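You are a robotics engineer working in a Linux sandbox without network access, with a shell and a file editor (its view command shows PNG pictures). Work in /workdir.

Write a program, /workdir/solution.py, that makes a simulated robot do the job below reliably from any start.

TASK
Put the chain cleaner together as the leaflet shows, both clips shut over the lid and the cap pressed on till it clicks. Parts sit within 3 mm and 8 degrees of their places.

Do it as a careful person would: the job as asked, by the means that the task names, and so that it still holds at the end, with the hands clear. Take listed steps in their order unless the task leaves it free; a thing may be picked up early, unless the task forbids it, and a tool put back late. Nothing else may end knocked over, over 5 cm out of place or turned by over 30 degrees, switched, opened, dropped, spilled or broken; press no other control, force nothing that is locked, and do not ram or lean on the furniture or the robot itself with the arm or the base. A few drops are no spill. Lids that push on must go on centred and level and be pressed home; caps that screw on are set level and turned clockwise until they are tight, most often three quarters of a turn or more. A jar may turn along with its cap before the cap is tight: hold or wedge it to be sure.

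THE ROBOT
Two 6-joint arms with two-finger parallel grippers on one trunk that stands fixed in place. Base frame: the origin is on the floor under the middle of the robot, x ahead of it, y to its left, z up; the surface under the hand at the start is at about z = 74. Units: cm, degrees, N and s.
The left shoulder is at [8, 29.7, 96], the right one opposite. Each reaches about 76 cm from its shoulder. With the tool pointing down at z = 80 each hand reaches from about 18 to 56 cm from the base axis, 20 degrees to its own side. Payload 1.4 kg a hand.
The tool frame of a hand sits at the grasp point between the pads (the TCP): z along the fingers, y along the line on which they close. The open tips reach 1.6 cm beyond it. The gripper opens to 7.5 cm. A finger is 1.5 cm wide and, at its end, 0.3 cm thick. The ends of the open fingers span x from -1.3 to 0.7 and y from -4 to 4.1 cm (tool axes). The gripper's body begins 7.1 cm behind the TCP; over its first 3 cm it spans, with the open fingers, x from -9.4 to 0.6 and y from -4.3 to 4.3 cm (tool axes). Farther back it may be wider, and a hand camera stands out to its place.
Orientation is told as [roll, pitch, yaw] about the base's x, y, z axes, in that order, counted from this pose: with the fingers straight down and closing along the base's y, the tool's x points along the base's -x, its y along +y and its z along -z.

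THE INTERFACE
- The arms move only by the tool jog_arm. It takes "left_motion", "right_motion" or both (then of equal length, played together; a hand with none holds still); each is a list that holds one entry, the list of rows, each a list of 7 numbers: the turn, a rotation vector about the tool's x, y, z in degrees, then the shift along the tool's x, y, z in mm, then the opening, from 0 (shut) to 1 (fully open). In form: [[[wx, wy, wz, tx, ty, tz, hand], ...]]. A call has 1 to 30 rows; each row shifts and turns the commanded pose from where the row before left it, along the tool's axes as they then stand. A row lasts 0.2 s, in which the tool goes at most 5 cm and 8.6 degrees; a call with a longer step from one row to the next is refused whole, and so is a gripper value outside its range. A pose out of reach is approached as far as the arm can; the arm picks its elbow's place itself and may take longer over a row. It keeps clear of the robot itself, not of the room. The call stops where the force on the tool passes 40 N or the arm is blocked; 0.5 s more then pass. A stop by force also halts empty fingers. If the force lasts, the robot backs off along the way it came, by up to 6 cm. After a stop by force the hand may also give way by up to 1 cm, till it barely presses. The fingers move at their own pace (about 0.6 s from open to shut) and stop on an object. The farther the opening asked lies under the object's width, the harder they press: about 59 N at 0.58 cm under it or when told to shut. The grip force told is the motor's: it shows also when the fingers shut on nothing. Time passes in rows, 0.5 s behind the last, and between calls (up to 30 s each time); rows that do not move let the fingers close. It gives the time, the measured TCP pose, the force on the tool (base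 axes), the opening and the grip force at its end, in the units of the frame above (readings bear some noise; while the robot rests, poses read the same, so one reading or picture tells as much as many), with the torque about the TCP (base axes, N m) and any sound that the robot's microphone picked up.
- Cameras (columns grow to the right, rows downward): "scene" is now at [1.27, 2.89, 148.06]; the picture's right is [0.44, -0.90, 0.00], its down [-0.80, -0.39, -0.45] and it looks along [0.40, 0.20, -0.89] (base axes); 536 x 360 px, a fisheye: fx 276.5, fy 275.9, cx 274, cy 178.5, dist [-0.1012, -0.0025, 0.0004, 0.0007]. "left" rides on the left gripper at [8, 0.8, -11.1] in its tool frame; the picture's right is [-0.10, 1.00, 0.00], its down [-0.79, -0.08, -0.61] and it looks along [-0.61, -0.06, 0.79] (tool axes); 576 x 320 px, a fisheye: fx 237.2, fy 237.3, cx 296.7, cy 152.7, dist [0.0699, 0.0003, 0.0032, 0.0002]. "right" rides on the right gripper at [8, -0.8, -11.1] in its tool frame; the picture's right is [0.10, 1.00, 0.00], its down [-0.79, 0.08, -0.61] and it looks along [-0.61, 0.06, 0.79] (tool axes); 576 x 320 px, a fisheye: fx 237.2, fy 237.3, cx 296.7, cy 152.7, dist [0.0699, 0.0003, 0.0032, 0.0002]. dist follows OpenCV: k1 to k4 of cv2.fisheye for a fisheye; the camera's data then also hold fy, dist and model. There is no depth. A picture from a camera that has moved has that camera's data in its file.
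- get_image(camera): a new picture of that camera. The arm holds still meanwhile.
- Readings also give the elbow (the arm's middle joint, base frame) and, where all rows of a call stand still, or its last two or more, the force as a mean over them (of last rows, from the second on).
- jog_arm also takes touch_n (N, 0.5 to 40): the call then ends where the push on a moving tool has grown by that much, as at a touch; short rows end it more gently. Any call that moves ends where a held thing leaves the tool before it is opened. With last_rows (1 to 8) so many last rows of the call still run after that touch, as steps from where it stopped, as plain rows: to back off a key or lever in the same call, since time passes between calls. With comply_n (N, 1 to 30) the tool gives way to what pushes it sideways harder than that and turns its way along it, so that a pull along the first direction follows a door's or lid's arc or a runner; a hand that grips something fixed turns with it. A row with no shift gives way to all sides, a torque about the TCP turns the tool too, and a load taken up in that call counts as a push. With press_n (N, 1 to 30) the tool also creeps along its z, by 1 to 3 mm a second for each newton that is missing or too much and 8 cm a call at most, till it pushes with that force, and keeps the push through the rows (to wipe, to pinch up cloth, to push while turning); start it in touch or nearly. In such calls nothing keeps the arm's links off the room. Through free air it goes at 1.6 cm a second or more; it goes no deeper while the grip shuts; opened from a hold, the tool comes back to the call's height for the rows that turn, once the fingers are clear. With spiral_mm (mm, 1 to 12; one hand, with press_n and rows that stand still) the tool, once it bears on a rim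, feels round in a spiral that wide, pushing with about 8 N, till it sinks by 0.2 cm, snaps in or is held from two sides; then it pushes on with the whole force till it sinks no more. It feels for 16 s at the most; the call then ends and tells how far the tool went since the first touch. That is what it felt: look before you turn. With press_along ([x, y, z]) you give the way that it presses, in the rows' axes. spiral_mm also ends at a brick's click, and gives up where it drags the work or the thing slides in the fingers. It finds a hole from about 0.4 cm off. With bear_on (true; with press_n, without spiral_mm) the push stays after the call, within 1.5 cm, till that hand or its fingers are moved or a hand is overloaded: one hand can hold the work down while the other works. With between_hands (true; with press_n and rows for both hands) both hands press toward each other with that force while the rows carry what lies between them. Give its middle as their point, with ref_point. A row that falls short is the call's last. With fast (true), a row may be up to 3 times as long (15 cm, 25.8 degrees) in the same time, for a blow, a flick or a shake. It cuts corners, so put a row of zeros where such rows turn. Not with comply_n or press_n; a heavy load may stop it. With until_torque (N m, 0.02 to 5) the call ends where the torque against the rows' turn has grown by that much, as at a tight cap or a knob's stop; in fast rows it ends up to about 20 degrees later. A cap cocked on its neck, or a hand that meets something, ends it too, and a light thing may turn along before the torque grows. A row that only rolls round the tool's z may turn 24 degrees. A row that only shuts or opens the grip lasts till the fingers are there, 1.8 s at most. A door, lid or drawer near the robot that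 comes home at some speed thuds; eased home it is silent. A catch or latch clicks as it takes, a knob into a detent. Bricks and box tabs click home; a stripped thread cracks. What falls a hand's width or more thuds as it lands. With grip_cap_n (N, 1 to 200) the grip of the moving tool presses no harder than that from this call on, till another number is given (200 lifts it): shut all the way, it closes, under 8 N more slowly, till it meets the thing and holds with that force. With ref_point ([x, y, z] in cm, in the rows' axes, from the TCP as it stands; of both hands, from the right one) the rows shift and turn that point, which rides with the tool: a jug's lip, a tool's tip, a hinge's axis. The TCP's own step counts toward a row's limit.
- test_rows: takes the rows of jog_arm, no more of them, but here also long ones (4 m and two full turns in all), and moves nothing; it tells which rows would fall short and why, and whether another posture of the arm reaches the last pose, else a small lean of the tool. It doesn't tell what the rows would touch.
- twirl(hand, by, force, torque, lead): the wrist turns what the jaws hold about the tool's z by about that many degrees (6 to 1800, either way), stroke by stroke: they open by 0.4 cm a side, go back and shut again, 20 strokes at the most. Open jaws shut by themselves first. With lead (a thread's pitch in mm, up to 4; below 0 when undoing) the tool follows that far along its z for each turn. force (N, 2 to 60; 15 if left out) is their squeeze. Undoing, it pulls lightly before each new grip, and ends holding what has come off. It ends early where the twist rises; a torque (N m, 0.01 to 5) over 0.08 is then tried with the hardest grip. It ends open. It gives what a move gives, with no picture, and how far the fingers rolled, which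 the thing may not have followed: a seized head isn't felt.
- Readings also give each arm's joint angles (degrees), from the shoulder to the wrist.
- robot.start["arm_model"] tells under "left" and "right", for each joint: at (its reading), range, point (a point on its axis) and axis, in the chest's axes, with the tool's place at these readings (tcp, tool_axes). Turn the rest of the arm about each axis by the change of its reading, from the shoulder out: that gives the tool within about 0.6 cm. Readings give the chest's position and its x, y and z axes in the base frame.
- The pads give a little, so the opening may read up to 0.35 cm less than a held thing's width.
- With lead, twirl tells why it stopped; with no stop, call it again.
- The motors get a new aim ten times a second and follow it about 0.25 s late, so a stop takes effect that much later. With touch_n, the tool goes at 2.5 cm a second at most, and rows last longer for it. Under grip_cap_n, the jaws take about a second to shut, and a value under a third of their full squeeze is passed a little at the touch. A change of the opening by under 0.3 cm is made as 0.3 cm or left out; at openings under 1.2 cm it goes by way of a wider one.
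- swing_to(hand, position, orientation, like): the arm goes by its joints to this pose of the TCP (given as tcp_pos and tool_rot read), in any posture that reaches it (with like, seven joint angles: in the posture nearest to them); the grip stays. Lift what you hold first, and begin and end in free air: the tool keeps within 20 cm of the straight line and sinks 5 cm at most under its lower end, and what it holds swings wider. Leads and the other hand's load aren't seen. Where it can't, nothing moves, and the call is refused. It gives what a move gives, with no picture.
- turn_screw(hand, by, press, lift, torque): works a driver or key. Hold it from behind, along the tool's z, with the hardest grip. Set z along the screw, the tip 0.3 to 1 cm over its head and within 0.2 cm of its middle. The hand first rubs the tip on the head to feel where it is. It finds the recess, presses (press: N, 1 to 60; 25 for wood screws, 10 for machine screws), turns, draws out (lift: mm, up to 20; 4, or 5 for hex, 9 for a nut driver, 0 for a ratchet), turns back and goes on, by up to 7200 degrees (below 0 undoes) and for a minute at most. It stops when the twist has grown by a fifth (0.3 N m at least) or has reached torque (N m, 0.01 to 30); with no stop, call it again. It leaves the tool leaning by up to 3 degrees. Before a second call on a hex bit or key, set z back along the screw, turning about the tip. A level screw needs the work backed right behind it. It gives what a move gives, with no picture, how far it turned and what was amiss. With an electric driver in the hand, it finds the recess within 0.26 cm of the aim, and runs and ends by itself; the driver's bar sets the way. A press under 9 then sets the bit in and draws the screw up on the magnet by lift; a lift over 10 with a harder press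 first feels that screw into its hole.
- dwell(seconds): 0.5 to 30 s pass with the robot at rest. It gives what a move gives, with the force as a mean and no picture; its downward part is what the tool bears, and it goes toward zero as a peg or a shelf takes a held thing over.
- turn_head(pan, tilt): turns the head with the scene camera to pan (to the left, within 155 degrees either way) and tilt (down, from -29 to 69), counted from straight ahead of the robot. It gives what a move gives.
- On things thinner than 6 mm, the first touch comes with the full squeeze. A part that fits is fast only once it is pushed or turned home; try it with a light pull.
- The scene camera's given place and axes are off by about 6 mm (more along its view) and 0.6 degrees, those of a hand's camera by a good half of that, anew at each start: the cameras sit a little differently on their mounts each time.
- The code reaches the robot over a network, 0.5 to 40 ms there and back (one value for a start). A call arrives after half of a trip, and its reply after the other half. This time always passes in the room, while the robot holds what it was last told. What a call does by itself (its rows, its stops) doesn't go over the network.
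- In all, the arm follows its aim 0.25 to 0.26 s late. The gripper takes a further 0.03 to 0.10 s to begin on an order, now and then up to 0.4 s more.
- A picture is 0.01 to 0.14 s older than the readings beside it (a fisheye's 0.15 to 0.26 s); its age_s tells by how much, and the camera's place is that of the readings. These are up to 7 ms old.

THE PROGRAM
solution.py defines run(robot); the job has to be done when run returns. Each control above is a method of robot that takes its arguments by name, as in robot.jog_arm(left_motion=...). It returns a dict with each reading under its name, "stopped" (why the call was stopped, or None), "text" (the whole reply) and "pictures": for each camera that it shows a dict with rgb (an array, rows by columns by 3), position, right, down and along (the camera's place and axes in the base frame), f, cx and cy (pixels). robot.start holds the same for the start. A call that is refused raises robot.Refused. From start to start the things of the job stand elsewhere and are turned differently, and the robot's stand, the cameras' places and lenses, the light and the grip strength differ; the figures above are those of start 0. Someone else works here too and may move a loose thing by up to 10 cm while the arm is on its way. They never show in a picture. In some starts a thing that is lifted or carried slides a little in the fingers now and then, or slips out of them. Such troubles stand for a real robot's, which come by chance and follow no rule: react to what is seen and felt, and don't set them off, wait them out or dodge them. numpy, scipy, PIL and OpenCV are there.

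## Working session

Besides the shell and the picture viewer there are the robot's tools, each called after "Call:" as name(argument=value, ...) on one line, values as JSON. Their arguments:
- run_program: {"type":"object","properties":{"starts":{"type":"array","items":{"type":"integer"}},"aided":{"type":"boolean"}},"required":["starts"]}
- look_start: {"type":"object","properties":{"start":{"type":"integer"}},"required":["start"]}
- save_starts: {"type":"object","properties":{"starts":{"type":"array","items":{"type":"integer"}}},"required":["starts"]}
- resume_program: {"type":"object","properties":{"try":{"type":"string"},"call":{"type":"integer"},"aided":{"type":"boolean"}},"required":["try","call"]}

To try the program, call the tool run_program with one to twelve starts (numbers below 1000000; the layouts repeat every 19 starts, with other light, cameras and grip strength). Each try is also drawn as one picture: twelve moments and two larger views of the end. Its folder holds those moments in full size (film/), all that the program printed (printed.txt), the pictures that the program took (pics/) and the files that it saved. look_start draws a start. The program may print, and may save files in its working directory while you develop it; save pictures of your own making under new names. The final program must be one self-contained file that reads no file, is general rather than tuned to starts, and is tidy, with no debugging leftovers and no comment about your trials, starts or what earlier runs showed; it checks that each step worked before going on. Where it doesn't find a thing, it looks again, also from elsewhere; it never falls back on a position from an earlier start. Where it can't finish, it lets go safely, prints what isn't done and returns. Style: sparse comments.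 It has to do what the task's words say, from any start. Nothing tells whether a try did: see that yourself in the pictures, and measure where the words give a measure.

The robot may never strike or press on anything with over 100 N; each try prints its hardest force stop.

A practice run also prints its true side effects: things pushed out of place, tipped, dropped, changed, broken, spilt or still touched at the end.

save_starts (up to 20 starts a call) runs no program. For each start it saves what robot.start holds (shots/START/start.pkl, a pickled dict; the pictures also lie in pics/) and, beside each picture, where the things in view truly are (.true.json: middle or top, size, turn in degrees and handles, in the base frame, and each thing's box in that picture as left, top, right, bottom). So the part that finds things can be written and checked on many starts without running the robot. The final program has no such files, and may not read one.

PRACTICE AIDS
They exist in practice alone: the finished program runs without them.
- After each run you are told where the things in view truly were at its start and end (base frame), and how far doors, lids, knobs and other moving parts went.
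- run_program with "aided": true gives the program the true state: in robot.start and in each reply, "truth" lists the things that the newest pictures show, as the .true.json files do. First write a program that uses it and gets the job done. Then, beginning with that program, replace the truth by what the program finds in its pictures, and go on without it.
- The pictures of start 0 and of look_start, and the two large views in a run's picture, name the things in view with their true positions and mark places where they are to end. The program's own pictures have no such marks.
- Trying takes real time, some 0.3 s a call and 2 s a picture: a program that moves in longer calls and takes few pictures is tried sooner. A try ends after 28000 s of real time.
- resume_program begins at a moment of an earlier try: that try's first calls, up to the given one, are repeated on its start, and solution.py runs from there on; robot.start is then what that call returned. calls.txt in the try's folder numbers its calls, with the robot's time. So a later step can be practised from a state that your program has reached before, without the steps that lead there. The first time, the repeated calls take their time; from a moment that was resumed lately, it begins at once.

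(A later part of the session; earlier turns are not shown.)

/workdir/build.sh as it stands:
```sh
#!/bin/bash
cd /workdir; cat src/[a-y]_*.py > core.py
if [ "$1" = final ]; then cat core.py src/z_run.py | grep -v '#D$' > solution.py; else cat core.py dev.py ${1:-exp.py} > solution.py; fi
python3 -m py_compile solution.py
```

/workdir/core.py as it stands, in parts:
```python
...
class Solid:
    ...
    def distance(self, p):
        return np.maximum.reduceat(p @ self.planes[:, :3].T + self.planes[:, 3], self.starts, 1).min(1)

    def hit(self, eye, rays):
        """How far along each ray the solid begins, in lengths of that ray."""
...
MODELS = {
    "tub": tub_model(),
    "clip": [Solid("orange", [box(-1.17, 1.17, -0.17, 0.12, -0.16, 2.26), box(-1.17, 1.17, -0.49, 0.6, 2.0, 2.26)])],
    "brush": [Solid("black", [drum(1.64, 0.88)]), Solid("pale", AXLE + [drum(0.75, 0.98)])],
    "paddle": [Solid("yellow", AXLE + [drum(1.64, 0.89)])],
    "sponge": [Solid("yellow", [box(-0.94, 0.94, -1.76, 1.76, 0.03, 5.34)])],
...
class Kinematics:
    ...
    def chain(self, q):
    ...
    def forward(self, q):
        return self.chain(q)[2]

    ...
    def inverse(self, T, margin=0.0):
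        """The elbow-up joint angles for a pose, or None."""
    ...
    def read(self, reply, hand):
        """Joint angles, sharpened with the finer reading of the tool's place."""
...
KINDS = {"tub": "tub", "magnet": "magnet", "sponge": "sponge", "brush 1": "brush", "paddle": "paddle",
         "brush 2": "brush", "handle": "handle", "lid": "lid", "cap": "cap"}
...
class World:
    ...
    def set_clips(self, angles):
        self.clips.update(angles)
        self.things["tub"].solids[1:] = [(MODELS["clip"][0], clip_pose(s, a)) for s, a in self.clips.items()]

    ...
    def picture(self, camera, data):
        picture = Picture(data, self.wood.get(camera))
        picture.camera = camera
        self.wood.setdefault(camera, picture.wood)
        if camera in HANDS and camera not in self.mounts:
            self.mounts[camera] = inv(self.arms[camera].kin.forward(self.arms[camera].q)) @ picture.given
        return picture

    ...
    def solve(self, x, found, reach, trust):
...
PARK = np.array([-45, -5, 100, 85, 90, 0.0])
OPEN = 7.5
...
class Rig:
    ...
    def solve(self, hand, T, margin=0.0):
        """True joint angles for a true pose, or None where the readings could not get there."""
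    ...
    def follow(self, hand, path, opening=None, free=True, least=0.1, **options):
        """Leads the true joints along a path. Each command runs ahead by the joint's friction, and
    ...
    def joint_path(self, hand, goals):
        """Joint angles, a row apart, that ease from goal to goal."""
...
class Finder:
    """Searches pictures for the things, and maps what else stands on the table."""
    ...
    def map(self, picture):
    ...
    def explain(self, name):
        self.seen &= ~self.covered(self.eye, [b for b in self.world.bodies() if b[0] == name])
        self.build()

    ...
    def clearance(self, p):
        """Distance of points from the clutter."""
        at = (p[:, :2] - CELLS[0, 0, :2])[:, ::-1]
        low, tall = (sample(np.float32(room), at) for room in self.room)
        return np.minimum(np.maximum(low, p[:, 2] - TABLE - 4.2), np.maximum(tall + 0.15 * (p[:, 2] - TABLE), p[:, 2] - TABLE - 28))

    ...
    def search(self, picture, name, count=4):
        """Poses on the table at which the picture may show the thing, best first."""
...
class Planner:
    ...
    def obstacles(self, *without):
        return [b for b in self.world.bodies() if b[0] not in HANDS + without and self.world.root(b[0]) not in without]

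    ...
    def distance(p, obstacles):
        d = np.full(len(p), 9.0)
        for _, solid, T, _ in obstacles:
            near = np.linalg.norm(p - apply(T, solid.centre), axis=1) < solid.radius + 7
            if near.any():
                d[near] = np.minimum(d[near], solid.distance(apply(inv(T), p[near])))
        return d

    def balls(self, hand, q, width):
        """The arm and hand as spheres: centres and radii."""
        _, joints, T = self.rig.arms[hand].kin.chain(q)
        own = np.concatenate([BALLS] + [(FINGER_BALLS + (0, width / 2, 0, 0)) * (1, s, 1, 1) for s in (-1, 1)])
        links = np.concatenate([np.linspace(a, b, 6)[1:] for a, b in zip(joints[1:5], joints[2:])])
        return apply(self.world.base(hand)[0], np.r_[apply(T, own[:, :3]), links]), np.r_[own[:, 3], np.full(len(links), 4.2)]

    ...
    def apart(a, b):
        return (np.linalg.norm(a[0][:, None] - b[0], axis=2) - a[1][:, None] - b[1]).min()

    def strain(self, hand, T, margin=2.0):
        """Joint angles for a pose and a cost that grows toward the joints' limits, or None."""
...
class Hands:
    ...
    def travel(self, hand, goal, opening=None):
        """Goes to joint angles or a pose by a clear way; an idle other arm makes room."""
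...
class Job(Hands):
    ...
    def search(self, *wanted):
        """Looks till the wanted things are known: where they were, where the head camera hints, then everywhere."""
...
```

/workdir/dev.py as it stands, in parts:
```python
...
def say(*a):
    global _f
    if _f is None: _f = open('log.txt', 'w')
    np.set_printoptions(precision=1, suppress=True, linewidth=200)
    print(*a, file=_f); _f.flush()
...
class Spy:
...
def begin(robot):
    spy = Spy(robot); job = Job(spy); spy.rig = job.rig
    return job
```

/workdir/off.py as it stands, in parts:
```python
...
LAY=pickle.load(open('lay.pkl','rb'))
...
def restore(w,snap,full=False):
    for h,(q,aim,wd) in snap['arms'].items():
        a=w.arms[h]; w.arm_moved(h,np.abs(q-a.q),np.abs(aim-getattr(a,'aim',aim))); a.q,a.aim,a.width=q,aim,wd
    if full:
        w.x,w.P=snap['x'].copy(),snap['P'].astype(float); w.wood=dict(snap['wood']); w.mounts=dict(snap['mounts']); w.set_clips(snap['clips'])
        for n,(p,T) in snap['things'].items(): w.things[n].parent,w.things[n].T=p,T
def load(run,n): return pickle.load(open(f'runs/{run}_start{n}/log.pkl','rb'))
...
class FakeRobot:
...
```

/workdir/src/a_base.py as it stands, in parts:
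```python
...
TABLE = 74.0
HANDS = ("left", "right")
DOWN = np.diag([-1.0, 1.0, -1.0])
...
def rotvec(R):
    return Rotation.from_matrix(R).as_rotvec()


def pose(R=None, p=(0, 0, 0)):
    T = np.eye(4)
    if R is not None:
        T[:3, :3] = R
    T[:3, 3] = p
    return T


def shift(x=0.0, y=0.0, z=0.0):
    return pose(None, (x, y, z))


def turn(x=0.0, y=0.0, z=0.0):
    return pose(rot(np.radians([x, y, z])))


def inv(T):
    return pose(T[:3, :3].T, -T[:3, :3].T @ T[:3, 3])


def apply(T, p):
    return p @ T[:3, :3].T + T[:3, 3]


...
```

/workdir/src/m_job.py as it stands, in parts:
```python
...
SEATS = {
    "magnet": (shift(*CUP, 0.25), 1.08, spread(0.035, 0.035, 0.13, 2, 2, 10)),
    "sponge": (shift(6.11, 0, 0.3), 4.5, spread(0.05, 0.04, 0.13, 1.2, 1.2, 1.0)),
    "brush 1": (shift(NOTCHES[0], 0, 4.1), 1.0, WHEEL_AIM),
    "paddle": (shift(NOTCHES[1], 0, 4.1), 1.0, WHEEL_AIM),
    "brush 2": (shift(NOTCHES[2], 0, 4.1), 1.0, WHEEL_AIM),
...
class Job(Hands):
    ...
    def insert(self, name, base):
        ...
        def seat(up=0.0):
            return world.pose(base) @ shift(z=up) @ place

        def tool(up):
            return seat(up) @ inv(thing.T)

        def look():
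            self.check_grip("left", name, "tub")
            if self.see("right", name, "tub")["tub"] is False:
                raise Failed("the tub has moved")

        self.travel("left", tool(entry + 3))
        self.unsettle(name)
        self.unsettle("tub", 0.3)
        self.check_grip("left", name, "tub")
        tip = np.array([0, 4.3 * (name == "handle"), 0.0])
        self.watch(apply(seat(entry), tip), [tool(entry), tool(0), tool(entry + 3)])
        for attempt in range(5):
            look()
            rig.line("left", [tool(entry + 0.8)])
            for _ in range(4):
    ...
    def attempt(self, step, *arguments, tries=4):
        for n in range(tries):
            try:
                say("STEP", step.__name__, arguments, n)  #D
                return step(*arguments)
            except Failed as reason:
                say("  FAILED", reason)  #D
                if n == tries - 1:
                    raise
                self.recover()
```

View /workdir/runs/015_start0/film.png

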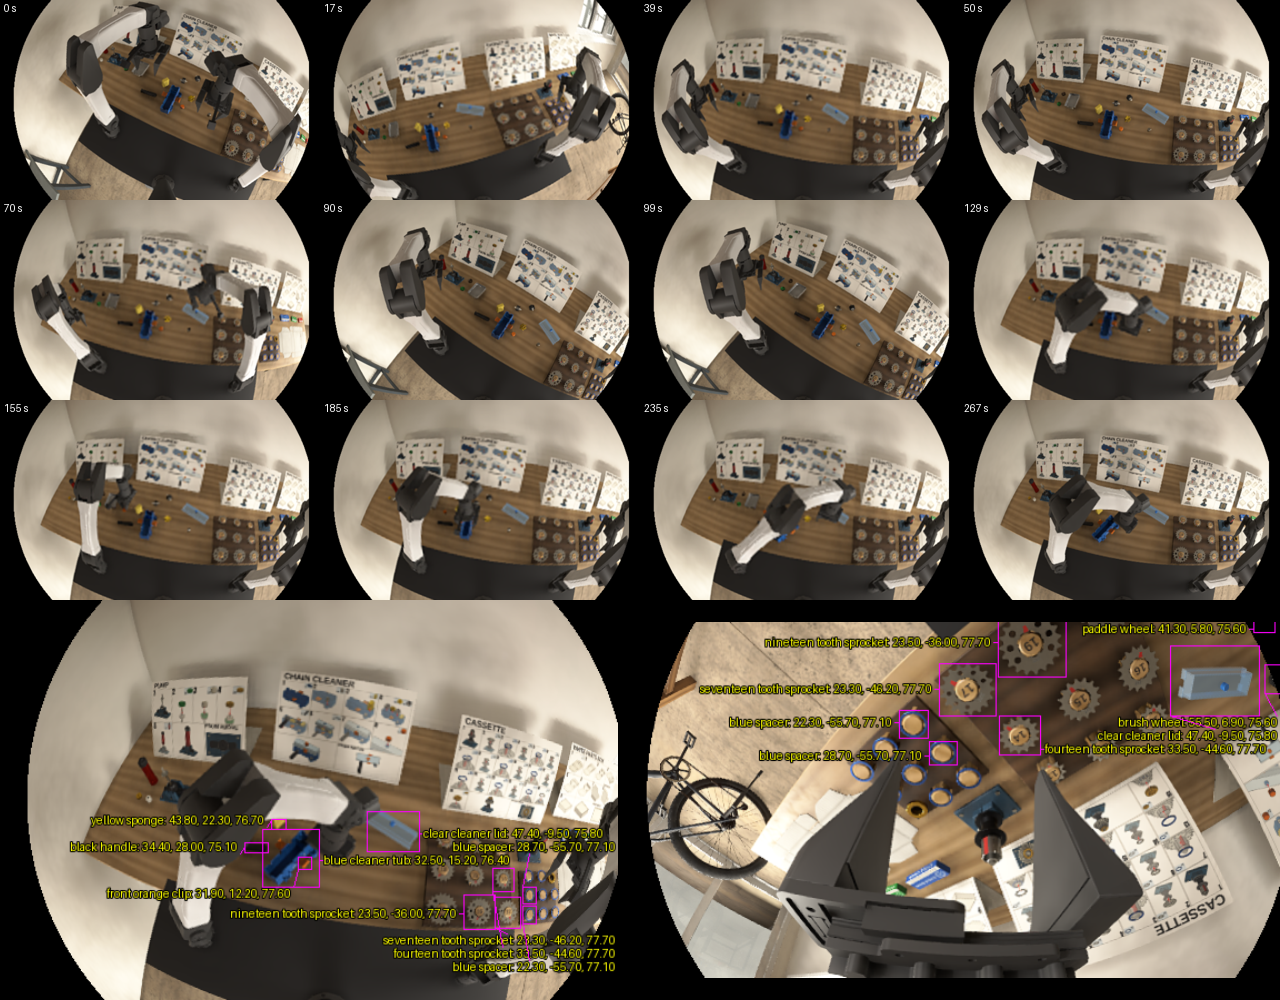

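```bash
cd /workdir && cat off.py && head -40 runs/015_start0/calls.txt | cut -c1-150 && ls runs/015_start0 && cat t22.py
```

```text
import time,pickle,sys,importlib
from core import *
import core
np.set_printoptions(precision=2,suppress=True,linewidth=190)
class A: pass
def mkworld(n):
    s=pickle.load(open(f'shots/{n%19}/start.pkl','rb')); arms={}
    for h in HANDS:
        a=A(); a.kin=Kinematics(s,h); a.q=a.kin.read(s,h); a.aim=a.q.copy(); a.width=7.5; arms[h]=a
    return World(arms)
def replay(run,n,w):
    for e in pickle.load(open(f'runs/{run}_start{n}/log.pkl','rb')):
        if e[0]=='go':
            a=w.arms[e[1]]; q=a.kin.read(e[3],e[1]); u=a.kin.inverse(e[2])
            if u is None or np.abs(u-q).max()>4: u=q
            w.arm_moved(e[1],np.abs(q-a.q),np.abs(u-a.aim)); a.q,a.aim=q,u; a.width=e[3][e[1]+'_gripper_width']
        elif e[0]=='pic': yield w.picture(e[1],e[2]),e[4]
TR={'cleaner tub':'tub','round magnet':'magnet','sponge':'sponge','brush':'brush','paddle':'paddle','cleaner lid':'lid','black handle':'handle','filler':'cap'}
def truth(lay):
    out={};b=0
    for t in lay:
        for k,v in TR.items():
            if k in t['name']:
                if v=='brush': b+=1; v=f'brush {b}'
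                T=shift(*t['centre'][:2],74+REST.get(KINDS[v],0))@turn(z=t['yaw'])
                out[v]=T@shift(y=1.1) if v=='tub' else T
    return out
LAY=pickle.load(open('lay.pkl','rb'))
def draw(w,pic,names,sc=4,pad=8,gam=0.7,rot180=True):
    cam=w.camera(pic)[0]; B=w.bodies(); im=cv2.resize((255*(pic.rgb[...,::-1]/255.).clip(0,1)**gam).astype(np.uint8),None,fx=sc,fy=sc,interpolation=cv2.INTER_CUBIC); U=[]
    for k,b in enumerate(B):
        if b[0] in names and b[1].colour:
            p,o,ol=w.visible(pic,cam,B,k); uv=pic.project(apply(inv(cam)@b[2],p)); U.append(uv)
            for u,l in zip((uv+.5)*sc-.5,ol): cv2.circle(im,(int(round(u[0])),int(round(u[1]))),1 if sc>3 else 0,(0,255,0) if l else (0,200,255),-1)
    U=np.concatenate(U) if U else []
    if len(U) and pad is not None:
        a=(np.maximum(U.min(0)-pad,0).astype(int)*sc).astype(int); b=((U.max(0)+pad).astype(int)*sc).astype(int); im=im[a[1]:b[1],a[0]:b[0]]
    elif pad is not None: return im[:0]
    return cv2.rotate(im,cv2.ROTATE_180) if rot180 and pic.camera!='scene' else im
from geo import sheet

def restore(w,snap,full=False):
    for h,(q,aim,wd) in snap['arms'].items():
        a=w.arms[h]; w.arm_moved(h,np.abs(q-a.q),np.abs(aim-getattr(a,'aim',aim))); a.q,a.aim,a.width=q,aim,wd
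    if full:
        w.x,w.P=snap['x'].copy(),snap['P'].astype(float); w.wood=dict(snap['wood']); w.mounts=dict(snap['mounts']); w.set_clips(snap['clips'])
        for n,(p,T) in snap['things'].items(): w.things[n].parent,w.things[n].T=p,T
def load(run,n): return pickle.load(open(f'runs/{run}_start{n}/log.pkl','rb'))
def pics(run,n,w,full=False):
    for e in load(run,n):
        if e[0]=='pic':
            restore(w,e[3],full); yield w.picture(e[1],e[2]),e[4],e[5]
def survey(n):
    return [e for e in pickle.load(open(f"runs/{'006' if n<10 else '007'}_start{n}/log.pkl",'rb')) if e[0]=='pic']
core.say=lambda *a:None
class FakeRobot:
    def __init__(s,n): s.start=pickle.load(open(f'shots/{n%19}/start.pkl','rb'))
1 3.8 s jog_arm
2 3.8 s get_image
3 9.4 s jog_arm
4 9.4 s get_image
5 10.6 s turn_head
6 11.6 s dwell
7 11.6 s get_image
8 16.0 s turn_head
9 17.0 s dwell
10 17.1 s get_image
11 20.9 s turn_head
12 22.0 s dwell
13 22.0 s get_image
14 29.8 s jog_arm
15 29.9 s get_image
16 38.8 s jog_arm
17 40.1 s turn_head
18 41.1 s dwell
19 41.1 s get_image
20 44.8 s turn_head
21 45.8 s dwell
22 45.8 s get_image
23 49.0 s turn_head
24 50.0 s dwell
25 50.0 s get_image
26 57.8 s jog_arm
27 57.8 s get_image
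28 63.8 s jog_arm
29 63.8 s get_image
30 70.1 s jog_arm
31 70.1 s get_image
32 76.2 s jog_arm
33 81.7 s jog_arm
34 81.7 s get_image
35 87.5 s jog_arm
36 87.5 s get_image
37 88.9 s turn_head
38 89.9 s dwell
39 89.9 s get_image
40 92.2 s turn_head
calls.txt
film
film.png
log.pkl
log.txt
pics
printed.txt
solution.py
from off import *
for n in map(int,sys.argv[1:]):
    r=Rig(FakeRobot(n)); w=r.world; f=Finder(w); pl=Planner(r,f); E=survey(n); t0=time.time()
    for h in HANDS: w.picture(h,r.robot.start['pictures'][h]); w.arms[h].q=PARK.copy(); w.arms[h].aim=PARK.copy()
    for e in E[:3]: f.map(w.picture('scene',e[2]))
    tr=truth(LAY[n])
    for e in E:
        for k,T in truth(e[4] or []).items():
            if k not in tr and 'brush' not in k: tr[k]=T
    for k,T in tr.items(): w.put(k,None,T,np.zeros(6)); f.explain(k)
    W=pl.work_pose(); line=f"{n}: work {W[:2,3]} {pl.work_cost(W):.1f} {pl.in_the_way(W)}"
    def hop(name,goals,fit):
        global line
        c,p,T=pl.transfer(name,goals,fit)
        if p is None: line+=f' !!{name} {w.pose(name)[:2,3]} {yaw_of(w.pose(name)):.0f}'; return False
        line+=f" {p.hand[0].upper()}{p.cost:.1f}/{c:.1f}t{tilt_of(w.pose(name)@p.symmetry@p.grip):.0f}"; w.put(name,None,w.things[name].on_table(*T[:2,3],yaw_of(T)),np.zeros(6)); return True
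    for k in pl.in_the_way(W): hop(k,pl.spots(k,W)[:150],True)
    line+=' |tub'
    for i in range(3):
        if pl.work_cost(w.pose('tub'))<pl.work_cost(W)+1: break
        if not hop('tub',[(0,W)]+[(5+abs(a)/60,W@turn(z=a)) for a in (45,-45,75,-75,105,-105)],False): break
    for k in KINDS:
        if k=='tub' or k not in tr: continue
        line+=' |'+k[:3]
        for i in range(3):
            p=pl.picks(k,'left',True)
            if p and p[0].cost<3.5: line+=f' {p[0].cost:.1f}'; break
            if not hop(k,pl.spots(k,W)[:150],True): break
        w.things[k].T=None
    print(line,f'{time.time()-t0:.0f}s',flush=True)
```

```bash
cd /workdir && cat >> dev.py <<'EOF'
CHECK = {}
def _plain(o, skip): return {k: v for k, v in vars(o).items() if k not in skip}
def checkpoint(job, label=''):
    spy = job.rig.robot
    if not hasattr(spy, 'n'): return
    CHECK[spy.n] = _pk.dumps(dict(world=_plain(job.world, ('arms', 'things', 'slot', 'found')), things={n: _plain(t, ('solids',)) for n, t in job.things.items()},
        arms={h: _plain(a, ()) | {'kin': vars(a.kin)} for h, a in job.rig.arms.items()}, finder=_plain(job.finder, ('world',)),
        job=_plain(job, ('rig', 'world', 'things', 'finder', 'planner', 'picture')), still=job.rig.still))
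    say(f'  <checkpoint {spy.n} {label}>'); _pk.dump(CHECK, open('check.pkl', 'wb'))
def revive(robot, run, n):
    c = _pk.loads(_pk.load(open(f'/workdir/runs/{run}/check.pkl', 'rb'))[n])
    if 'arm_model' not in robot.start:
        class R: pass
        first = _pk.load(open('/workdir/shots/0/start.pkl', 'rb')); real = robot; robot = R(); robot.start = first; robot.Refused = getattr(real, 'Refused', None)
    else: real = robot
    spy = Spy(robot); job = Job(spy); spy.rig = job.rig; spy.r = real; spy.n = n
    vars(job.world).update(c['world']); job.world.set_clips({}); vars(job.finder).update(c['finder']); vars(job).update(c['job']); job.rig.still = c['still']
    for k, v in c['things'].items(): vars(job.things[k]).update(v)
    for h, v in c['arms'].items():
        a = job.rig.arms[h]; vars(a.kin).update(v.pop('kin')); vars(a).update(v)
    return job
EOF
python3 - <<'EOF'
import re
p='/workdir/src/m_job.py'; s=open(p).read()
s=s.replace('''                say("STEP", step.__name__, arguments, n)  #D
''','''                say("STEP", step.__name__, arguments, n)  #D
                checkpoint(self)  #D
''').replace('''                say("  FAILED", reason)  #D
''','''                say("  FAILED", reason)  #D
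                checkpoint(self, "failed")  #D
''').replace('''        self.travel("left", tool(entry + 3))
''','''        checkpoint(self, "insert")  #D
        self.travel("left", tool(entry + 3))
''')
open(p,'w').write(s)
EOF
cat > t25.py <<'EOF'
from off import *
L=load('015',0)
for e in L:
    if e[0]=='go' and e[4] in (30,32): print(e[4],e[2]['left_joint angles'],e[2]['left_tcp_pos'],e[2]['left_tool_rot'],e[2]['left_elbow'],e[3]['left'])
r=Rig(FakeRobot(0)); w=r.world; f=Finder(w); pl=Planner(r,f)
for e in [e for e in L if e[0]=='pic' and e[1]=='scene'][:3]:
    restore(w,e[3],True); f.map(w.picture('scene',e[2]))
last=[e for e in L if e[0]=='pic'][-1]; restore(w,last[6],True)
for k in KINDS: f.explain(k)
th=w.things['magnet']; seat=w.pose('tub')@SEATS['magnet'][0]; tool=lambda up: shift(z=up)@seat@inv(th.T)
poses=[tool(1.08),tool(0),tool(4)]
joints=[r.solve('left',T) for T in poses]; print(joints)
keep=[pl.balls('left',q,2.5) for q in joints]; target=apply(shift(z=1.08)@seat,np.zeros(3)); front=w.pose('tub')[:3,1]
mount=w.mounts['right']; obstacles=pl.obstacles(); out=[]
for _ in range(6000):
    reach, azimuth, elevation, roll, aside = pl.random.uniform((-2, 0, 22, -100, 14), (14, 360, 88, 100, 22))
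    sight = turn(z=azimuth) @ turn(y=elevation - 90) @ turn(z=roll) @ pose(DOWN)
    T = shift(*target) @ sight @ shift(z=-22 - reach) @ turn(y=aside) @ shift(*-mount[:3, 3])
    q=pl.strain('right',T,4)
    if q is None: continue
    c,ra=pl.balls('right',q[0],OPEN); eye=apply(T,mount[:3,3])
    room = np.minimum(np.minimum(pl.distance(c, obstacles), c[:, 2] - TABLE - 3), f.clearance(c))
    out.append([sight[:3,2]@front,-sight[2,2],reach,roll,(room-ra).min(),min(pl.apart((c,ra),b) for b in keep),min(99,MODELS['palm'][0].hit(apply(inv(poses[0]),eye),(target-eye)[None]@poses[0][:3,:3])[0]),q[1],*q[0]])
out=np.array(out); print(len(out)); print(out[np.argsort(-out[:,0])][:25]); print((out[:,4]>3).mean(),(out[:,5]>3.5).mean(),(out[:,6]>1).mean())
EOF
export OMP_NUM_THREADS=1 OPENBLAS_NUM_THREADS=1; ./build.sh; python3 t25.py
```

```text
30 [-50.1, 26.0, 0.0, 111.0, 58.6, 99.4, 21.0] [20.67, 49.34, 83.84] [14.3, 11.2, 71.2] [14.71, 40.4, 119.69] [-50.05   26.084 110.652  58.65   99.274  21.212]
32 [46.5, 12.3, 0.0, 128.3, 51.0, 96.0, -9.6] [20.76, 18.09, 84.18] [4.0, 12.3, -56.2] [11.19, 24.48, 121.8] [ 50.877  12.06  128.732  50.695  96.101 -10.661]
[array([ 43.813,  35.806, 107.292,  38.684,  96.24 , -74.339]), array([ 43.842,  37.333, 107.734,  36.719,  96.239, -74.309]), array([ 43.732,  32.005, 105.594,  44.174,  96.243, -74.42 ])]
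1025
[[  0.921   0.38    2.236 -26.872   3.168  -5.418  99.      0.093  42.017  19.029 135.451 -22.954  70.698  16.166]
 [  0.92    0.377   5.059  -7.113   3.8    -2.662  99.      0.109  41.844  13.546 135.164 -11.481  68.286 -12.672]
 [  0.906   0.396   2.399 -17.556   3.605  -5.432  99.      0.168  39.235  22.282 124.714  -6.476  61.662  -7.675]
 [  0.904   0.422   3.636 -34.297   3.8    -5.212  99.      0.231  33.817  19.584 129.924 -14.152  57.024  10.761]
 [  0.896   0.424   7.716 -31.59    3.8    -2.34   99.      0.302  29.164  12.783 131.828  -4.982  51.942   0.522]
 [  0.893   0.449   1.159  -2.253   3.8    -4.474  99.      0.015  50.834  18.095 129.107 -13.808  82.693  -4.011]
 [  0.892   0.392   8.193 -19.15    3.8    -1.251  99.      0.315  30.075  12.899 130.151   0.68   51.725 -17.128]
 [  0.891   0.425   3.73  -99.03   -2.986   1.157  99.      0.945  18.851  46.773 121.478 -27.395  28.052  58.99 ]
 [  0.89    0.456  -1.824  25.909   1.294  -6.247  99.      0.035  60.527  26.763 124.979 -16.771  96.78  -26.232]
 [  0.889   0.417  10.342 -32.018   3.8    -0.791  99.      0.368  25.762  13.859 126.599  10.235  48.087 -10.568]
 [  0.886   0.452  13.516 -50.379   3.8     2.561  99.      0.457  19.861  11.682 129.006  15.423  43.189   3.103]
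 [  0.884   0.466  -0.657 -30.795   2.052  -6.982  99.      0.115  41.403  28.067 119.043  -7.78   67.173  15.089]
 [  0.883   0.423   3.519   4.199   3.8    -4.552  99.      0.021  59.347  15.013 132.379 -11.287  98.857   3.755]
 [  0.88    0.474  -1.055 -27.297   2.513  -7.618  99.      0.1    42.057  27.054 119.562  -9.833  68.603  12.204]
 [  0.878   0.469  -1.348 -33.331   1.692  -6.21   99.      0.187  38.933  32.5   112.11   -1.978  60.052   8.929]
 [  0.877   0.412  10.32  -70.435   3.691   2.593  99.      0.764  14.34   32.275 114.279  16.113  30.141   7.987]
 [  0.877   0.479   6.275   8.491   3.8    -4.949  99.      0.026  51.324   8.101 133.577  -3.378  83.549 -18.216]
 [  0.873   0.406   5.243 -30.245   3.8    -4.915  99.      0.367  30.357  25.688 115.892   9.855  48.154 -13.187]
 [  0.873   0.447   5.696  15.798   3.8    -3.089  99.      0.059  64.81   10.078 135.398  -9.921 105.898  -3.869]
 [  0.87    0.493  11.99  -46.119   3.8    -0.219  99.      0.305  27.101   7.915 131.657  10.064  52.082  12.597]
 [  0.87    0.436   5.955 -80.814   1.352   1.01   99.      0.783  18.541  39.675 112.193   3.779  30.247  26.824]
 [  0.869   0.419   7.913 -81.411   1.318   1.611  99.      0.874  16.961  42.635 105.25   21.979  26.551  12.945]
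 [  0.861   0.496   7.707   1.195   3.8    -4.122  99.      0.058  45.65    7.709 129.714   5.164  75.698 -19.399]
 [  0.861   0.407   6.551   4.888   3.8    -2.721  99.      0.263  36.69    9.636 134.949  -6.714  57.915 -36.053]
 [  0.858   0.512  -1.53  -48.178   1.3    -5.735  99.      0.195  36.914  31.665 117.928 -11.787  61.866  30.333]]
0.8292682926829268 0.000975609756097561 0.35609756097560974
```

```bash
cd /workdir && cat > exp_self.py <<'EOF'
def run(robot):
    job=begin(robot); rig=job.rig; rng=np.random.default_rng(1); out=[]
    for h in HANDS: rig.follow(h, rig.joint_path(h,[PARK]), OPEN)
    for h,q0 in (('left',np.array([0,15,95,65,90,0.])),('right',np.array([0,15,95,65,90,0.]))):
        rig.follow(h, rig.joint_path(h,[q0]), OPEN); arm=rig.arms[h]; kin=arm.kin; n=0
        while n<(260 if h=='left' else 140):
            T=shift(*rng.uniform((8,-15,75),(30,55,88)))@turn(z=rng.uniform(-170,170))@turn(y=rng.uniform(-30,30),x=rng.uniform(-15,15))@pose(DOWN)
            if h=='right': T[1,3]-=35
            q=kin.inverse(T,1)
            if q is None: continue
            n+=1; Q=np.linspace(arm.aim,q,31); P=[kin.forward(x) for x in Q]
            rows=[[*map(float,np.r_[np.degrees(rotvec(s[:3,:3])),10*s[:3,3]]),1.0] for s in (inv(a)@b for a,b in zip(P,P[1:]))]
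            r=robot.test_rows(**{h+'_motion':[rows]}); out.append((h,Q,r['text']))
        rig.follow(h, rig.joint_path(h,[PARK]), OPEN)
    _pk.dump(out,open('self.pkl','wb'))
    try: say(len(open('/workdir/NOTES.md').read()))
    except Exception as e: say(e)
    say({h:(a.kin.low,a.kin.high) for h,a in rig.arms.items()})
EOF
./build.sh exp_self.py
```

```text
(no output)
```

Call:
run_program(starts=[0], aided=true)

```text
start 0: the program ran to its end; ended at 34 s after 406 calls; force stops 0; side effects: none; picture: runs/016_start0/film.png
truly, at the start (base frame, cm): blue cleaner tub middle [35.6, 14.5, 76.4], turned 1.0 degrees; round magnet middle [36.9, -6.6, 75.1], turned 162.0 degrees; yellow sponge middle [43.8, 22.3, 76.7], turned 58.0 degrees; brush wheel middle [55.5, 6.9, 75.6], turned 132.0 degrees; paddle wheel middle [41.3, 5.8, 75.6], turned -117.0 degrees; brush wheel middle [50.1, 13.8, 75.6], turned -174.0 degrees; clear cleaner lid middle [47.4, -9.5, 75.8], turned -118.0 degrees; black handle middle [34.4, 28.0, 75.1], turned 6.0 degrees; orange filler cap middle [35.3, 8.2, 74.6], turned -102.0 degrees; back orange clip middle [36.4, 19.6, 77.6], turned to 80.0 degrees (shut 0.0, open 80.0); front orange clip middle [36.5, 11.6, 77.6], turned to 80.0 degrees (shut 0.0, open 80.0); twenty-one tooth sprocket middle [23.9, -24.6, 77.7], turned -107.0 degrees; sixteen tooth sprocket middle [35.1, -24.4, 77.7], turned -119.0 degrees; thirteen tooth sprocket middle [44.5, -25.2, 77.7], turned -112.0 degrees; scrap tray middle [47.2, 40.8, 75.1], turned -90.0 degrees; fifteen tooth sprocket middle [34.1, -34.4, 77.7], turned -83.0 degrees
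truly, at the end (base frame, cm): blue cleaner tub middle [35.6, 14.5, 76.4], turned 1.0 degrees; round magnet middle [36.9, -6.6, 75.1], turned 162.0 degrees; yellow sponge middle [43.8, 22.3, 76.7], turned 58.0 degrees; brush wheel middle [55.5, 6.9, 75.6], turned 132.0 degrees; paddle wheel middle [41.3, 5.8, 75.6], turned -117.0 degrees; brush wheel middle [50.1, 13.8, 75.6], turned -174.0 degrees; clear cleaner lid middle [47.4, -9.5, 75.8], turned -118.0 degrees; black handle middle [34.4, 28.0, 75.1], turned 6.0 degrees; orange filler cap middle [35.3, 8.2, 74.6], turned -102.0 degrees; seventeen tooth sprocket middle [23.3, -46.2, 77.7], turned -68.0 degrees; nineteen tooth sprocket middle [23.5, -36.0, 77.7], turned -104.0 degrees; blue spacer middle [22.3, -55.7, 77.1], turned -90.0 degrees; fourteen tooth sprocket middle [33.5, -44.6, 77.7], turned -74.0 degrees; blue spacer middle [28.7, -55.7, 77.1], turned -90.0 degrees; fifteen tooth sprocket middle [34.1, -34.4, 77.7], turned -83.0 degrees; blue spacer middle [35.1, -55.7, 77.1], turned -90.0 degrees
truly, parts that move: back orange clip turns from 0 (shut) to 80 (open) degrees: 80 at the start, 80 to 80 on the way, 80 at the end; front orange clip turns from 0 (shut) to 80 (open) degrees: 80 at the start, 80 to 80 on the way, 80 at the end
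```

```bash
cd /workdir && cat runs/016_start0/log.txt && cat > t26.py <<'EOF'
from off import *
import re,collections
O=pickle.load(open('runs/016_start0/self.pkl','rb')); r=Rig(FakeRobot(0))
print(O[0][2][:600]); print(O[1][2][:600])
c=collections.Counter()
for h,Q,t in O:
    for m in set(re.findall(r'rows? [^:;]*: ([^;)]*)',t)): c[h,re.sub(r'[\d.]+','#',m)[:90]]+=1
print(c)
EOF
python3 t26.py
```

```text
1879
{'left': (array([-148.,  -88.,    2.,  -88.,    2., -118.]), array([173., 118., 175.,  88., 178., 118.])), 'right': (array([-148.,  -88.,    2.,  -88.,    2., -118.]), array([173., 118., 175.,  88., 178., 118.]))}
every row is in reach
left hand would fall short: row 28, 29, 30 (row 28: the arm would meet the robot's body; short by 0.8 cm and 5.0 degrees; no clear posture reaches the last pose from here; it does with the tool turned by [-5.0, 14.0, 0.0] degrees about the base axes)
Counter({('left', "the arm would meet the robot's body"): 146, ('right', "the arm would meet the robot's body"): 83})
```

```bash
cd /workdir && cat > t26.py <<'EOF'
from off import *
import re
from scipy.optimize import differential_evolution
O=pickle.load(open('runs/016_start0/self.pkl','rb')); r=Rig(FakeRobot(0)); w=r.world; pl=Planner(r,Finder(w))
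B=[];F=[]
for h,Q,t in O:
    m=re.search(r'\(row (\d+)',t); k=int(m.group(1)) if m else 31
    if m: B.append((h,Q[k]))
    F.append((h,Q[k-1]))
    if k>6: F.append((h,Q[k-5]))
pickle.dump((B,F),open('tmp/self.pkl','wb'))
for h in HANDS:
    rows=[]
    for hh,q in B:
        if hh==h:
            T=r.arms[h].kin.forward(q); c,ra=pl.balls(h,q,7.5); i=np.argmin((c[:,0]-ra)[:14]); rows.append([*q,*T[:3,3],i,c[i,0]-ra[i],c[i,1],c[i,2]])
    rows=np.array(rows); np.set_printoptions(precision=0); print(h); print(rows[np.argsort(rows[:,7])][::4])
EOF
python3 t26.py
```

```text
left
[[ 75.  53.  52.  79.  97.  23.  17. -11.  88.   0.   9.  -6. 100.]
 [ 74.  33.  97.  32. 100. -10.  21. -10.  83.   6.  13. -11.  87.]
 [ 67.  46.  71.  64.  83.  11.  19.  -9.  85.   0.  14.  -1.  97.]
 [ 67.  32. 107.  20.  94.   2.  23.  -8.  80.   0.  15.   3.  88.]
 [ 85.  29.  98.  59. 106. -97.  18.  -5.  87.   3.   5.  -7. 100.]
 [ 67.  22. 117.  18.  91. -11.  22.  -4.  82.   6.  14.  -5.  86.]
 [ 65.  29. 105.  40.  87.  21.  19.  -3.  82.   0.  10.   4.  93.]
 [ 65.  35. 102.  54.  92.  76.  16.  -1.  80.   0.   6.  -5.  92.]
 [ 60.  22. 127.  12.  79. -45.  23.   0.  79.   8.  14.  -4.  86.]
 [ 63.  21. 116.  33.  94.  14.  21.   2.  82.   0.  11.   9.  92.]
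 [ 67.   9. 127.  31.  99.  45.  17.   2.  84.   0.   5.   7.  94.]
 [ 62.  33. 102.  52.  93.  -4.  21.   4.  82.   6.  15.   0.  86.]
 [ 71.   3. 124.  45. 101.  27.  16.   6.  88.   0.   5.  12.  98.]
 [ 58.  22. 111.  57.  90.   3.  19.   8.  85.   0.  13.  13.  98.]
 [ 71.  20. 124.  49. 116. -80.  25.  10.  85.   3.  12.   4.  96.]
 [ 43.   4. 149.  18.  85.  58.  18.  12.  80.   0.   7.  11.  91.]
 [ 50.  15. 123.  50.  78. -45.  20.  12.  84.   8.  14.   5.  90.]
 [ 57.   2. 131.  57. 106.  75.  17.  14.  86.   0.   5.   8.  96.]
 [ 66.  -8. 137.  50.  98. -18.  16.  15.  88.   6.   9.  14.  91.]
 [ 52.  23. 127.  44. 102.  -5.  21.  17.  80.   0.  14.  20.  94.]
 [ 35.  -0. 145.  39.  88.  47.  17.  18.  82.   0.   7.  16.  95.]
 [ 36.  24. 138.  38.  89.  40.  16.  19.  77.   0.   9.  16.  91.]
 [ 52.  14. 151.  12. 113. -73.  27.  20.  79.   8.  15.  16.  80.]
 [ 33.  11. 143.  39.  93.  28.  17.  21.  80.   0.   8.  20.  93.]
 [ 54.  -5. 140.  61.  91. -22.  14.  22.  87.   6.   8.  19.  92.]
 [ 52.  -4. 146.  44. 109. -60.  22.  23.  85.   8.  12.  17.  87.]
 [ 38.  25. 137.  35. 104. -20.  21.  25.  77.   6.  16.  20.  81.]
 [ -6.  10. 147.  35.  82.  10.  19.  28.  79.   0.  11.  28.  93.]
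 [-15. -20. 160.  31.  97.  91.  23.  32.  82.  13.  13.  38.  87.]
 [-30.  10. 144.  37.  79.   2.  19.  34.  80.   0.  11.  33.  93.]
 [-12. -43. 142.  76.  97. -74.  15.  38.  94.   0.   7.  44. 107.]
 [-46.   2. 146.  27.  82.  30.  22.  41.  81.  11.  15.  43.  84.]
 [-51.  -6. 142.  39.  88.  38.  21.  43.  85.  11.  13.  44.  89.]
 [-59.  19. 135.  40.  73.  80.  24.  43.  80.  13.  12.  46.  84.]
 [-49. -18. 143.  47. 103.  49.  17.  44.  87.  13.   9.  49.  94.]
 [-48.  10. 141.  34.  87. -60.  17.  47.  80.   0.   7.  50.  92.]
 [-41.  14. 151. -11.  98.  12.  26.  49.  76.   0.  16.  38.  83.]]
right
[[-62.  -0. 144.  37.  86. -89.  13. -50.  82.   0.   3. -54.  93.]
 [-66.   4. 134.  51.  96.  69.  16. -47.  84.   8.   6. -49.  90.]
 [-15.   8. 149.  29. 109. -74.  21. -44.  81.  11.  16. -39.  84.]
 [-58.  31. 125.  49.  70.  15.  21. -41.  80.   6.  14. -45.  82.]
 [-45.  10. 141.  38.  85.  43.  21. -39.  81.   6.  14. -41.  85.]
 [-50. -41. 169.  38.  73. 116.  22. -36.  85.   3.   9. -37.  97.]
 [-15. -18. 144.  46.  84.  18.  22. -31.  87.   0.  11. -27.  98.]
 [  4. -15. 144.  42.  87.   8.  23. -27.  86.   0.  11. -28.  97.]
 [ 25. -14. 152.  36.  85. -26.  19. -24.  83.   0.  11. -32.  94.]
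 [ 12.   5. 162.   4.  63. -61.  22. -22.  76.  11.  15. -22.  80.]
 [ 35.   9. 145.  31.  83.  17.  18. -18.  80.   0.   9. -21.  92.]
 [ 20. -12. 149.  40.  77.  69.  19. -17.  85.   0.  12. -13.  99.]
 [ 33. -18. 145.  44.  79.  56.  17. -14.  88.   0.   7. -14. 100.]
 [ 49.  -3. 142.  37.  90.  49.  17. -13.  84.   0.   5. -13.  95.]
 [ 55.  26. 118.  39.  86.  22.  19.  -6.  79.   0.  11. -11.  92.]
 [ 65.  27.  98.  67.  96.   1.  19.  -5.  88.  11.  13.  -1.  91.]
 [ 66.  45.  85.  71.  97. -28.  23.  -3.  83.  13.  15.   6.  85.]
 [ 55.   2. 131.  29.  81.  96.  19.   1.  88.   0.   9.   2. 101.]
 [ 67.  29. 110.  27. 100.  27.  22.   4.  80.   0.  10.  -3.  89.]
 [ 70.  41.  95.  35.  90.  54.  17.  11.  79.   0.   6.   7.  90.]
 [ 76.  58.  52.  74.  89. -63.  21.  13.  84.  13.  10.  15.  89.]]
```

```bash
cd /workdir && cat > t27.py <<'EOF'
from off import *
from scipy.optimize import differential_evolution
r=Rig(FakeRobot(0)); w=r.world; pl=Planner(r,Finder(w)); B,F=pickle.load(open('tmp/self.pkl','rb'))
def prep(S):
    T=np.array([r.arms[h].kin.forward(q) for h,q in S]); J=np.array([r.arms[h].kin.chain(q)[1] for h,q in S]); return T,J
(TB,JB),(TF,JF)=prep(B),prep(F); print(JB[0])
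def seg(c,a,b):
    d=b-a; t=np.clip(((c-a[:,None])*d[:,None]).sum(2)/(d*d).sum(1)[:,None],0,1); return np.linalg.norm(c-a[:,None]-t[...,None]*d[:,None],axis=2)
def dist(p,T,J):
    own=np.array([[p[0],0,p[1],p[2]],[p[3],p[4],p[5],p[6]],[p[3],-p[4],p[5],p[6]],[0,4,0.5,p[7]],[0,-4,.5,p[7]],[-4.4,0,-18,p[8]]])
    c=np.einsum('nij,kj->nki',T[:,:3,:3],own[:,:3])+T[:,None,:3,3]
    d=np.stack([c[...,0]-p[9],np.abs(c[...,1])-p[10]],2); trunk=np.linalg.norm(np.maximum(d,0),axis=2)+np.minimum(d.max(2),0)
    foot=J[:,0].copy(); foot[:,2]=p[11]; top=foot.copy(); top[:,2]=p[12]
    base=seg(c,foot,top)-p[13]; upper=seg(c,J[:,1],J[:,2])-p[14]
    return (np.stack([trunk,base,upper],2)-own[:,3,None])
def f(p):
    b,fr=dist(p,TB,JB).min((1,2)),dist(p,TF,JF).min((1,2)); return np.minimum(np.maximum(b+.1,0),3).sum()+np.minimum(np.maximum(-fr+.1,0),3).sum()
res=differential_evolution(f,[(4,11),(-16,-8),(1,6),(-10,-3),(0,5),(-12,-2),(1,6),(0,3),(0,6),(2,16),(2,25),(60,95),(90,104),(2,12),(1,9)],maxiter=300,popsize=12,seed=1,tol=1e-4)
p=res.x; print(p,res.fun); b,fr=dist(p,TB,JB),dist(p,TF,JF)
print(np.percentile(b.min((1,2)),[0,10,50,90,97,100]),np.percentile(fr.min((1,2)),[0,3,10,50]))
print(np.bincount(b.reshape(len(b),-1).argmin(1),minlength=18).reshape(6,3))
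EOF
export OMP_NUM_THREADS=1 OPENBLAS_NUM_THREADS=1; time python3 t27.py
```

```text
[[  6.     30.02   91.91 ]
 [  7.179  28.403  96.   ]
 [  8.574  26.493 122.296]
 [ 19.528  11.514 105.212]
 [ 22.213   7.851  98.16 ]
 [ 20.72   11.29   94.415]]
[ 4.    -8.     1.    -3.788  5.    -3.214  2.211  3.     5.317 13.531 16.282 77.083 93.087  9.812  7.642] 324.35200645091527
[-14.278  -3.447  -0.203   3.139   4.91    8.005] [-12.666  -2.833  -0.27    4.776]
[[22 14  5]
 [ 9  8  0]
 [13  5  1]
 [15 28  0]
 [28 26  0]
 [48  2  5]]
real	1m19.245s
user	1m18.323s
sys	0m0.060s
```

```bash
cd /workdir && cat > t28.py <<'EOF'
from off import *
r=Rig(FakeRobot(0)); w=r.world; pl=Planner(r,Finder(w)); B,F=pickle.load(open('tmp/self.pkl','rb'))
rows=[]
for h,q in B:
    c,ra=pl.balls(h,q,7.5); rows.append([*q,(c[:14,0]-ra[:14]).min(),*r.arms[h].kin.forward(q)[:3,3]])
rows=np.array(rows); np.set_printoptions(precision=1); print(rows[np.argsort(-rows[:,6])][:25])
k=(rows[:,0]<58)&(rows[:,2]<138); print(rows[k][np.argsort(-rows[k][:,6])][:8])
for n in (1,17): print(n,[(t['name'],t['centre'],t['yaw']) for t in LAY[n] if 'handle' in t['name']])
EOF
python3 t28.py
```

```text
[[  37.8   25.3  137.3   35.3  103.7  -20.4   15.9   21.4   25.    77.5]
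 [ -40.5   14.2  151.1  -11.    98.4   11.6   15.9   25.5   48.7   75.9]
 [  25.5    3.7  155.3   18.1   98.6  -41.9   15.7   22.7  -28.    78.1]
 [ -14.7    7.6  148.7   28.6  108.9  -73.6   15.7   20.8  -43.6   80.6]
 [  69.2   48.3   78.4   48.9   92.   -88.3   15.5   27.2   11.9   79.9]
 [  51.1    7.2  144.5   20.    99.7  -53.    15.5   25.3   16.1   80.1]
 [ -17.5    8.9  149.5   25.1  111.5   55.9   15.5   21.1  -37.6   77.5]
 [  46.5   -5.5  152.6   17.    94.  -115.7   15.5   27.7   14.6   82.7]
 [  65.7   24.   125.2   20.   108.3  -58.1   15.4   27.3   -4.2   80.1]
 [  69.1   71.1   41.7   79.5   91.7    7.8   15.3   21.1   -9.7   78. ]
 [  62.    32.5  102.5   52.2   93.1   -4.3   15.3   21.4    3.8   81.9]
 [  65.7   54.9   71.1   56.9   79.4  -10.    15.2   20.9   -8.6   78. ]
 [ -46.5    2.   146.4   26.6   82.1   30.    15.2   22.4   40.8   80.9]
 [  37.3   23.5  134.6   40.8   90.5  -35.8   15.1   20.5  -22.4   78.1]
 [  64.3   33.1  109.    36.5   97.6  -57.3   15.1   26.2    1.5   79. ]
 [  12.5    5.   162.3    3.8   62.7  -60.6   15.1   21.8  -22.1   75.7]
 [  51.9   13.6  150.9   11.7  112.9  -73.    15.1   26.9   20.1   78.5]
 [  53.8    5.1  141.2   28.9  103.6  -96.7   15.    27.5   14.4   82.8]
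 [  65.8   44.8   84.7   70.5   96.6  -28.    15.    22.6   -2.8   82.9]
 [  63.6   22.   122.2   39.4  110.5  -69.6   15.    27.2    9.1   82.7]
 [  66.8   31.6  106.9   19.6   93.6    2.2   14.9   23.1   -7.7   80.2]
 [  66.5   48.    79.    48.3   76.5  -22.6   14.8   21.   -10.    79.5]
 [  39.    24.8  126.9   46.    83.3   -4.2   14.8   19.4   17.1   79.7]
 [ -13.4    5.5  151.4   28.3  111.4  -84.9   14.7   20.5   43.9   80.9]
 [ -30.7   20.7  145.    20.3  105.1  -90.1   14.7   19.6   48.1   76.3]]
[[ 37.8  25.3 137.3  35.3 103.7 -20.4  15.9  21.4  25.   77.5]
 [ 37.3  23.5 134.6  40.8  90.5 -35.8  15.1  20.5 -22.4  78.1]
 [ 39.   24.8 126.9  46.   83.3  -4.2  14.8  19.4  17.1  79.7]
 [ 56.9  10.6 136.6  26.7 100.8 -72.8  14.6  26.5  11.9  81.7]
 [ 28.7  -5.3 137.1  57.2  76.  -65.4  14.3  20.2 -22.1  86.5]
 [ 51.7  23.2 126.7  44.1 102.   -5.   14.3  21.3  16.8  80.3]
 [-57.8  31.3 124.6  49.2  69.9  15.2  14.3  21.2 -41.4  80. ]
 [ 55.7  22.9 107.7  61.   86.1   1.7  14.2  19.4   8.1  86.3]]
1 [('black handle', [22.6, 27.0, 75.1], 180.0)]
17 [('black handle', [27.3, 34.5, 75.1], 19.0)]
```

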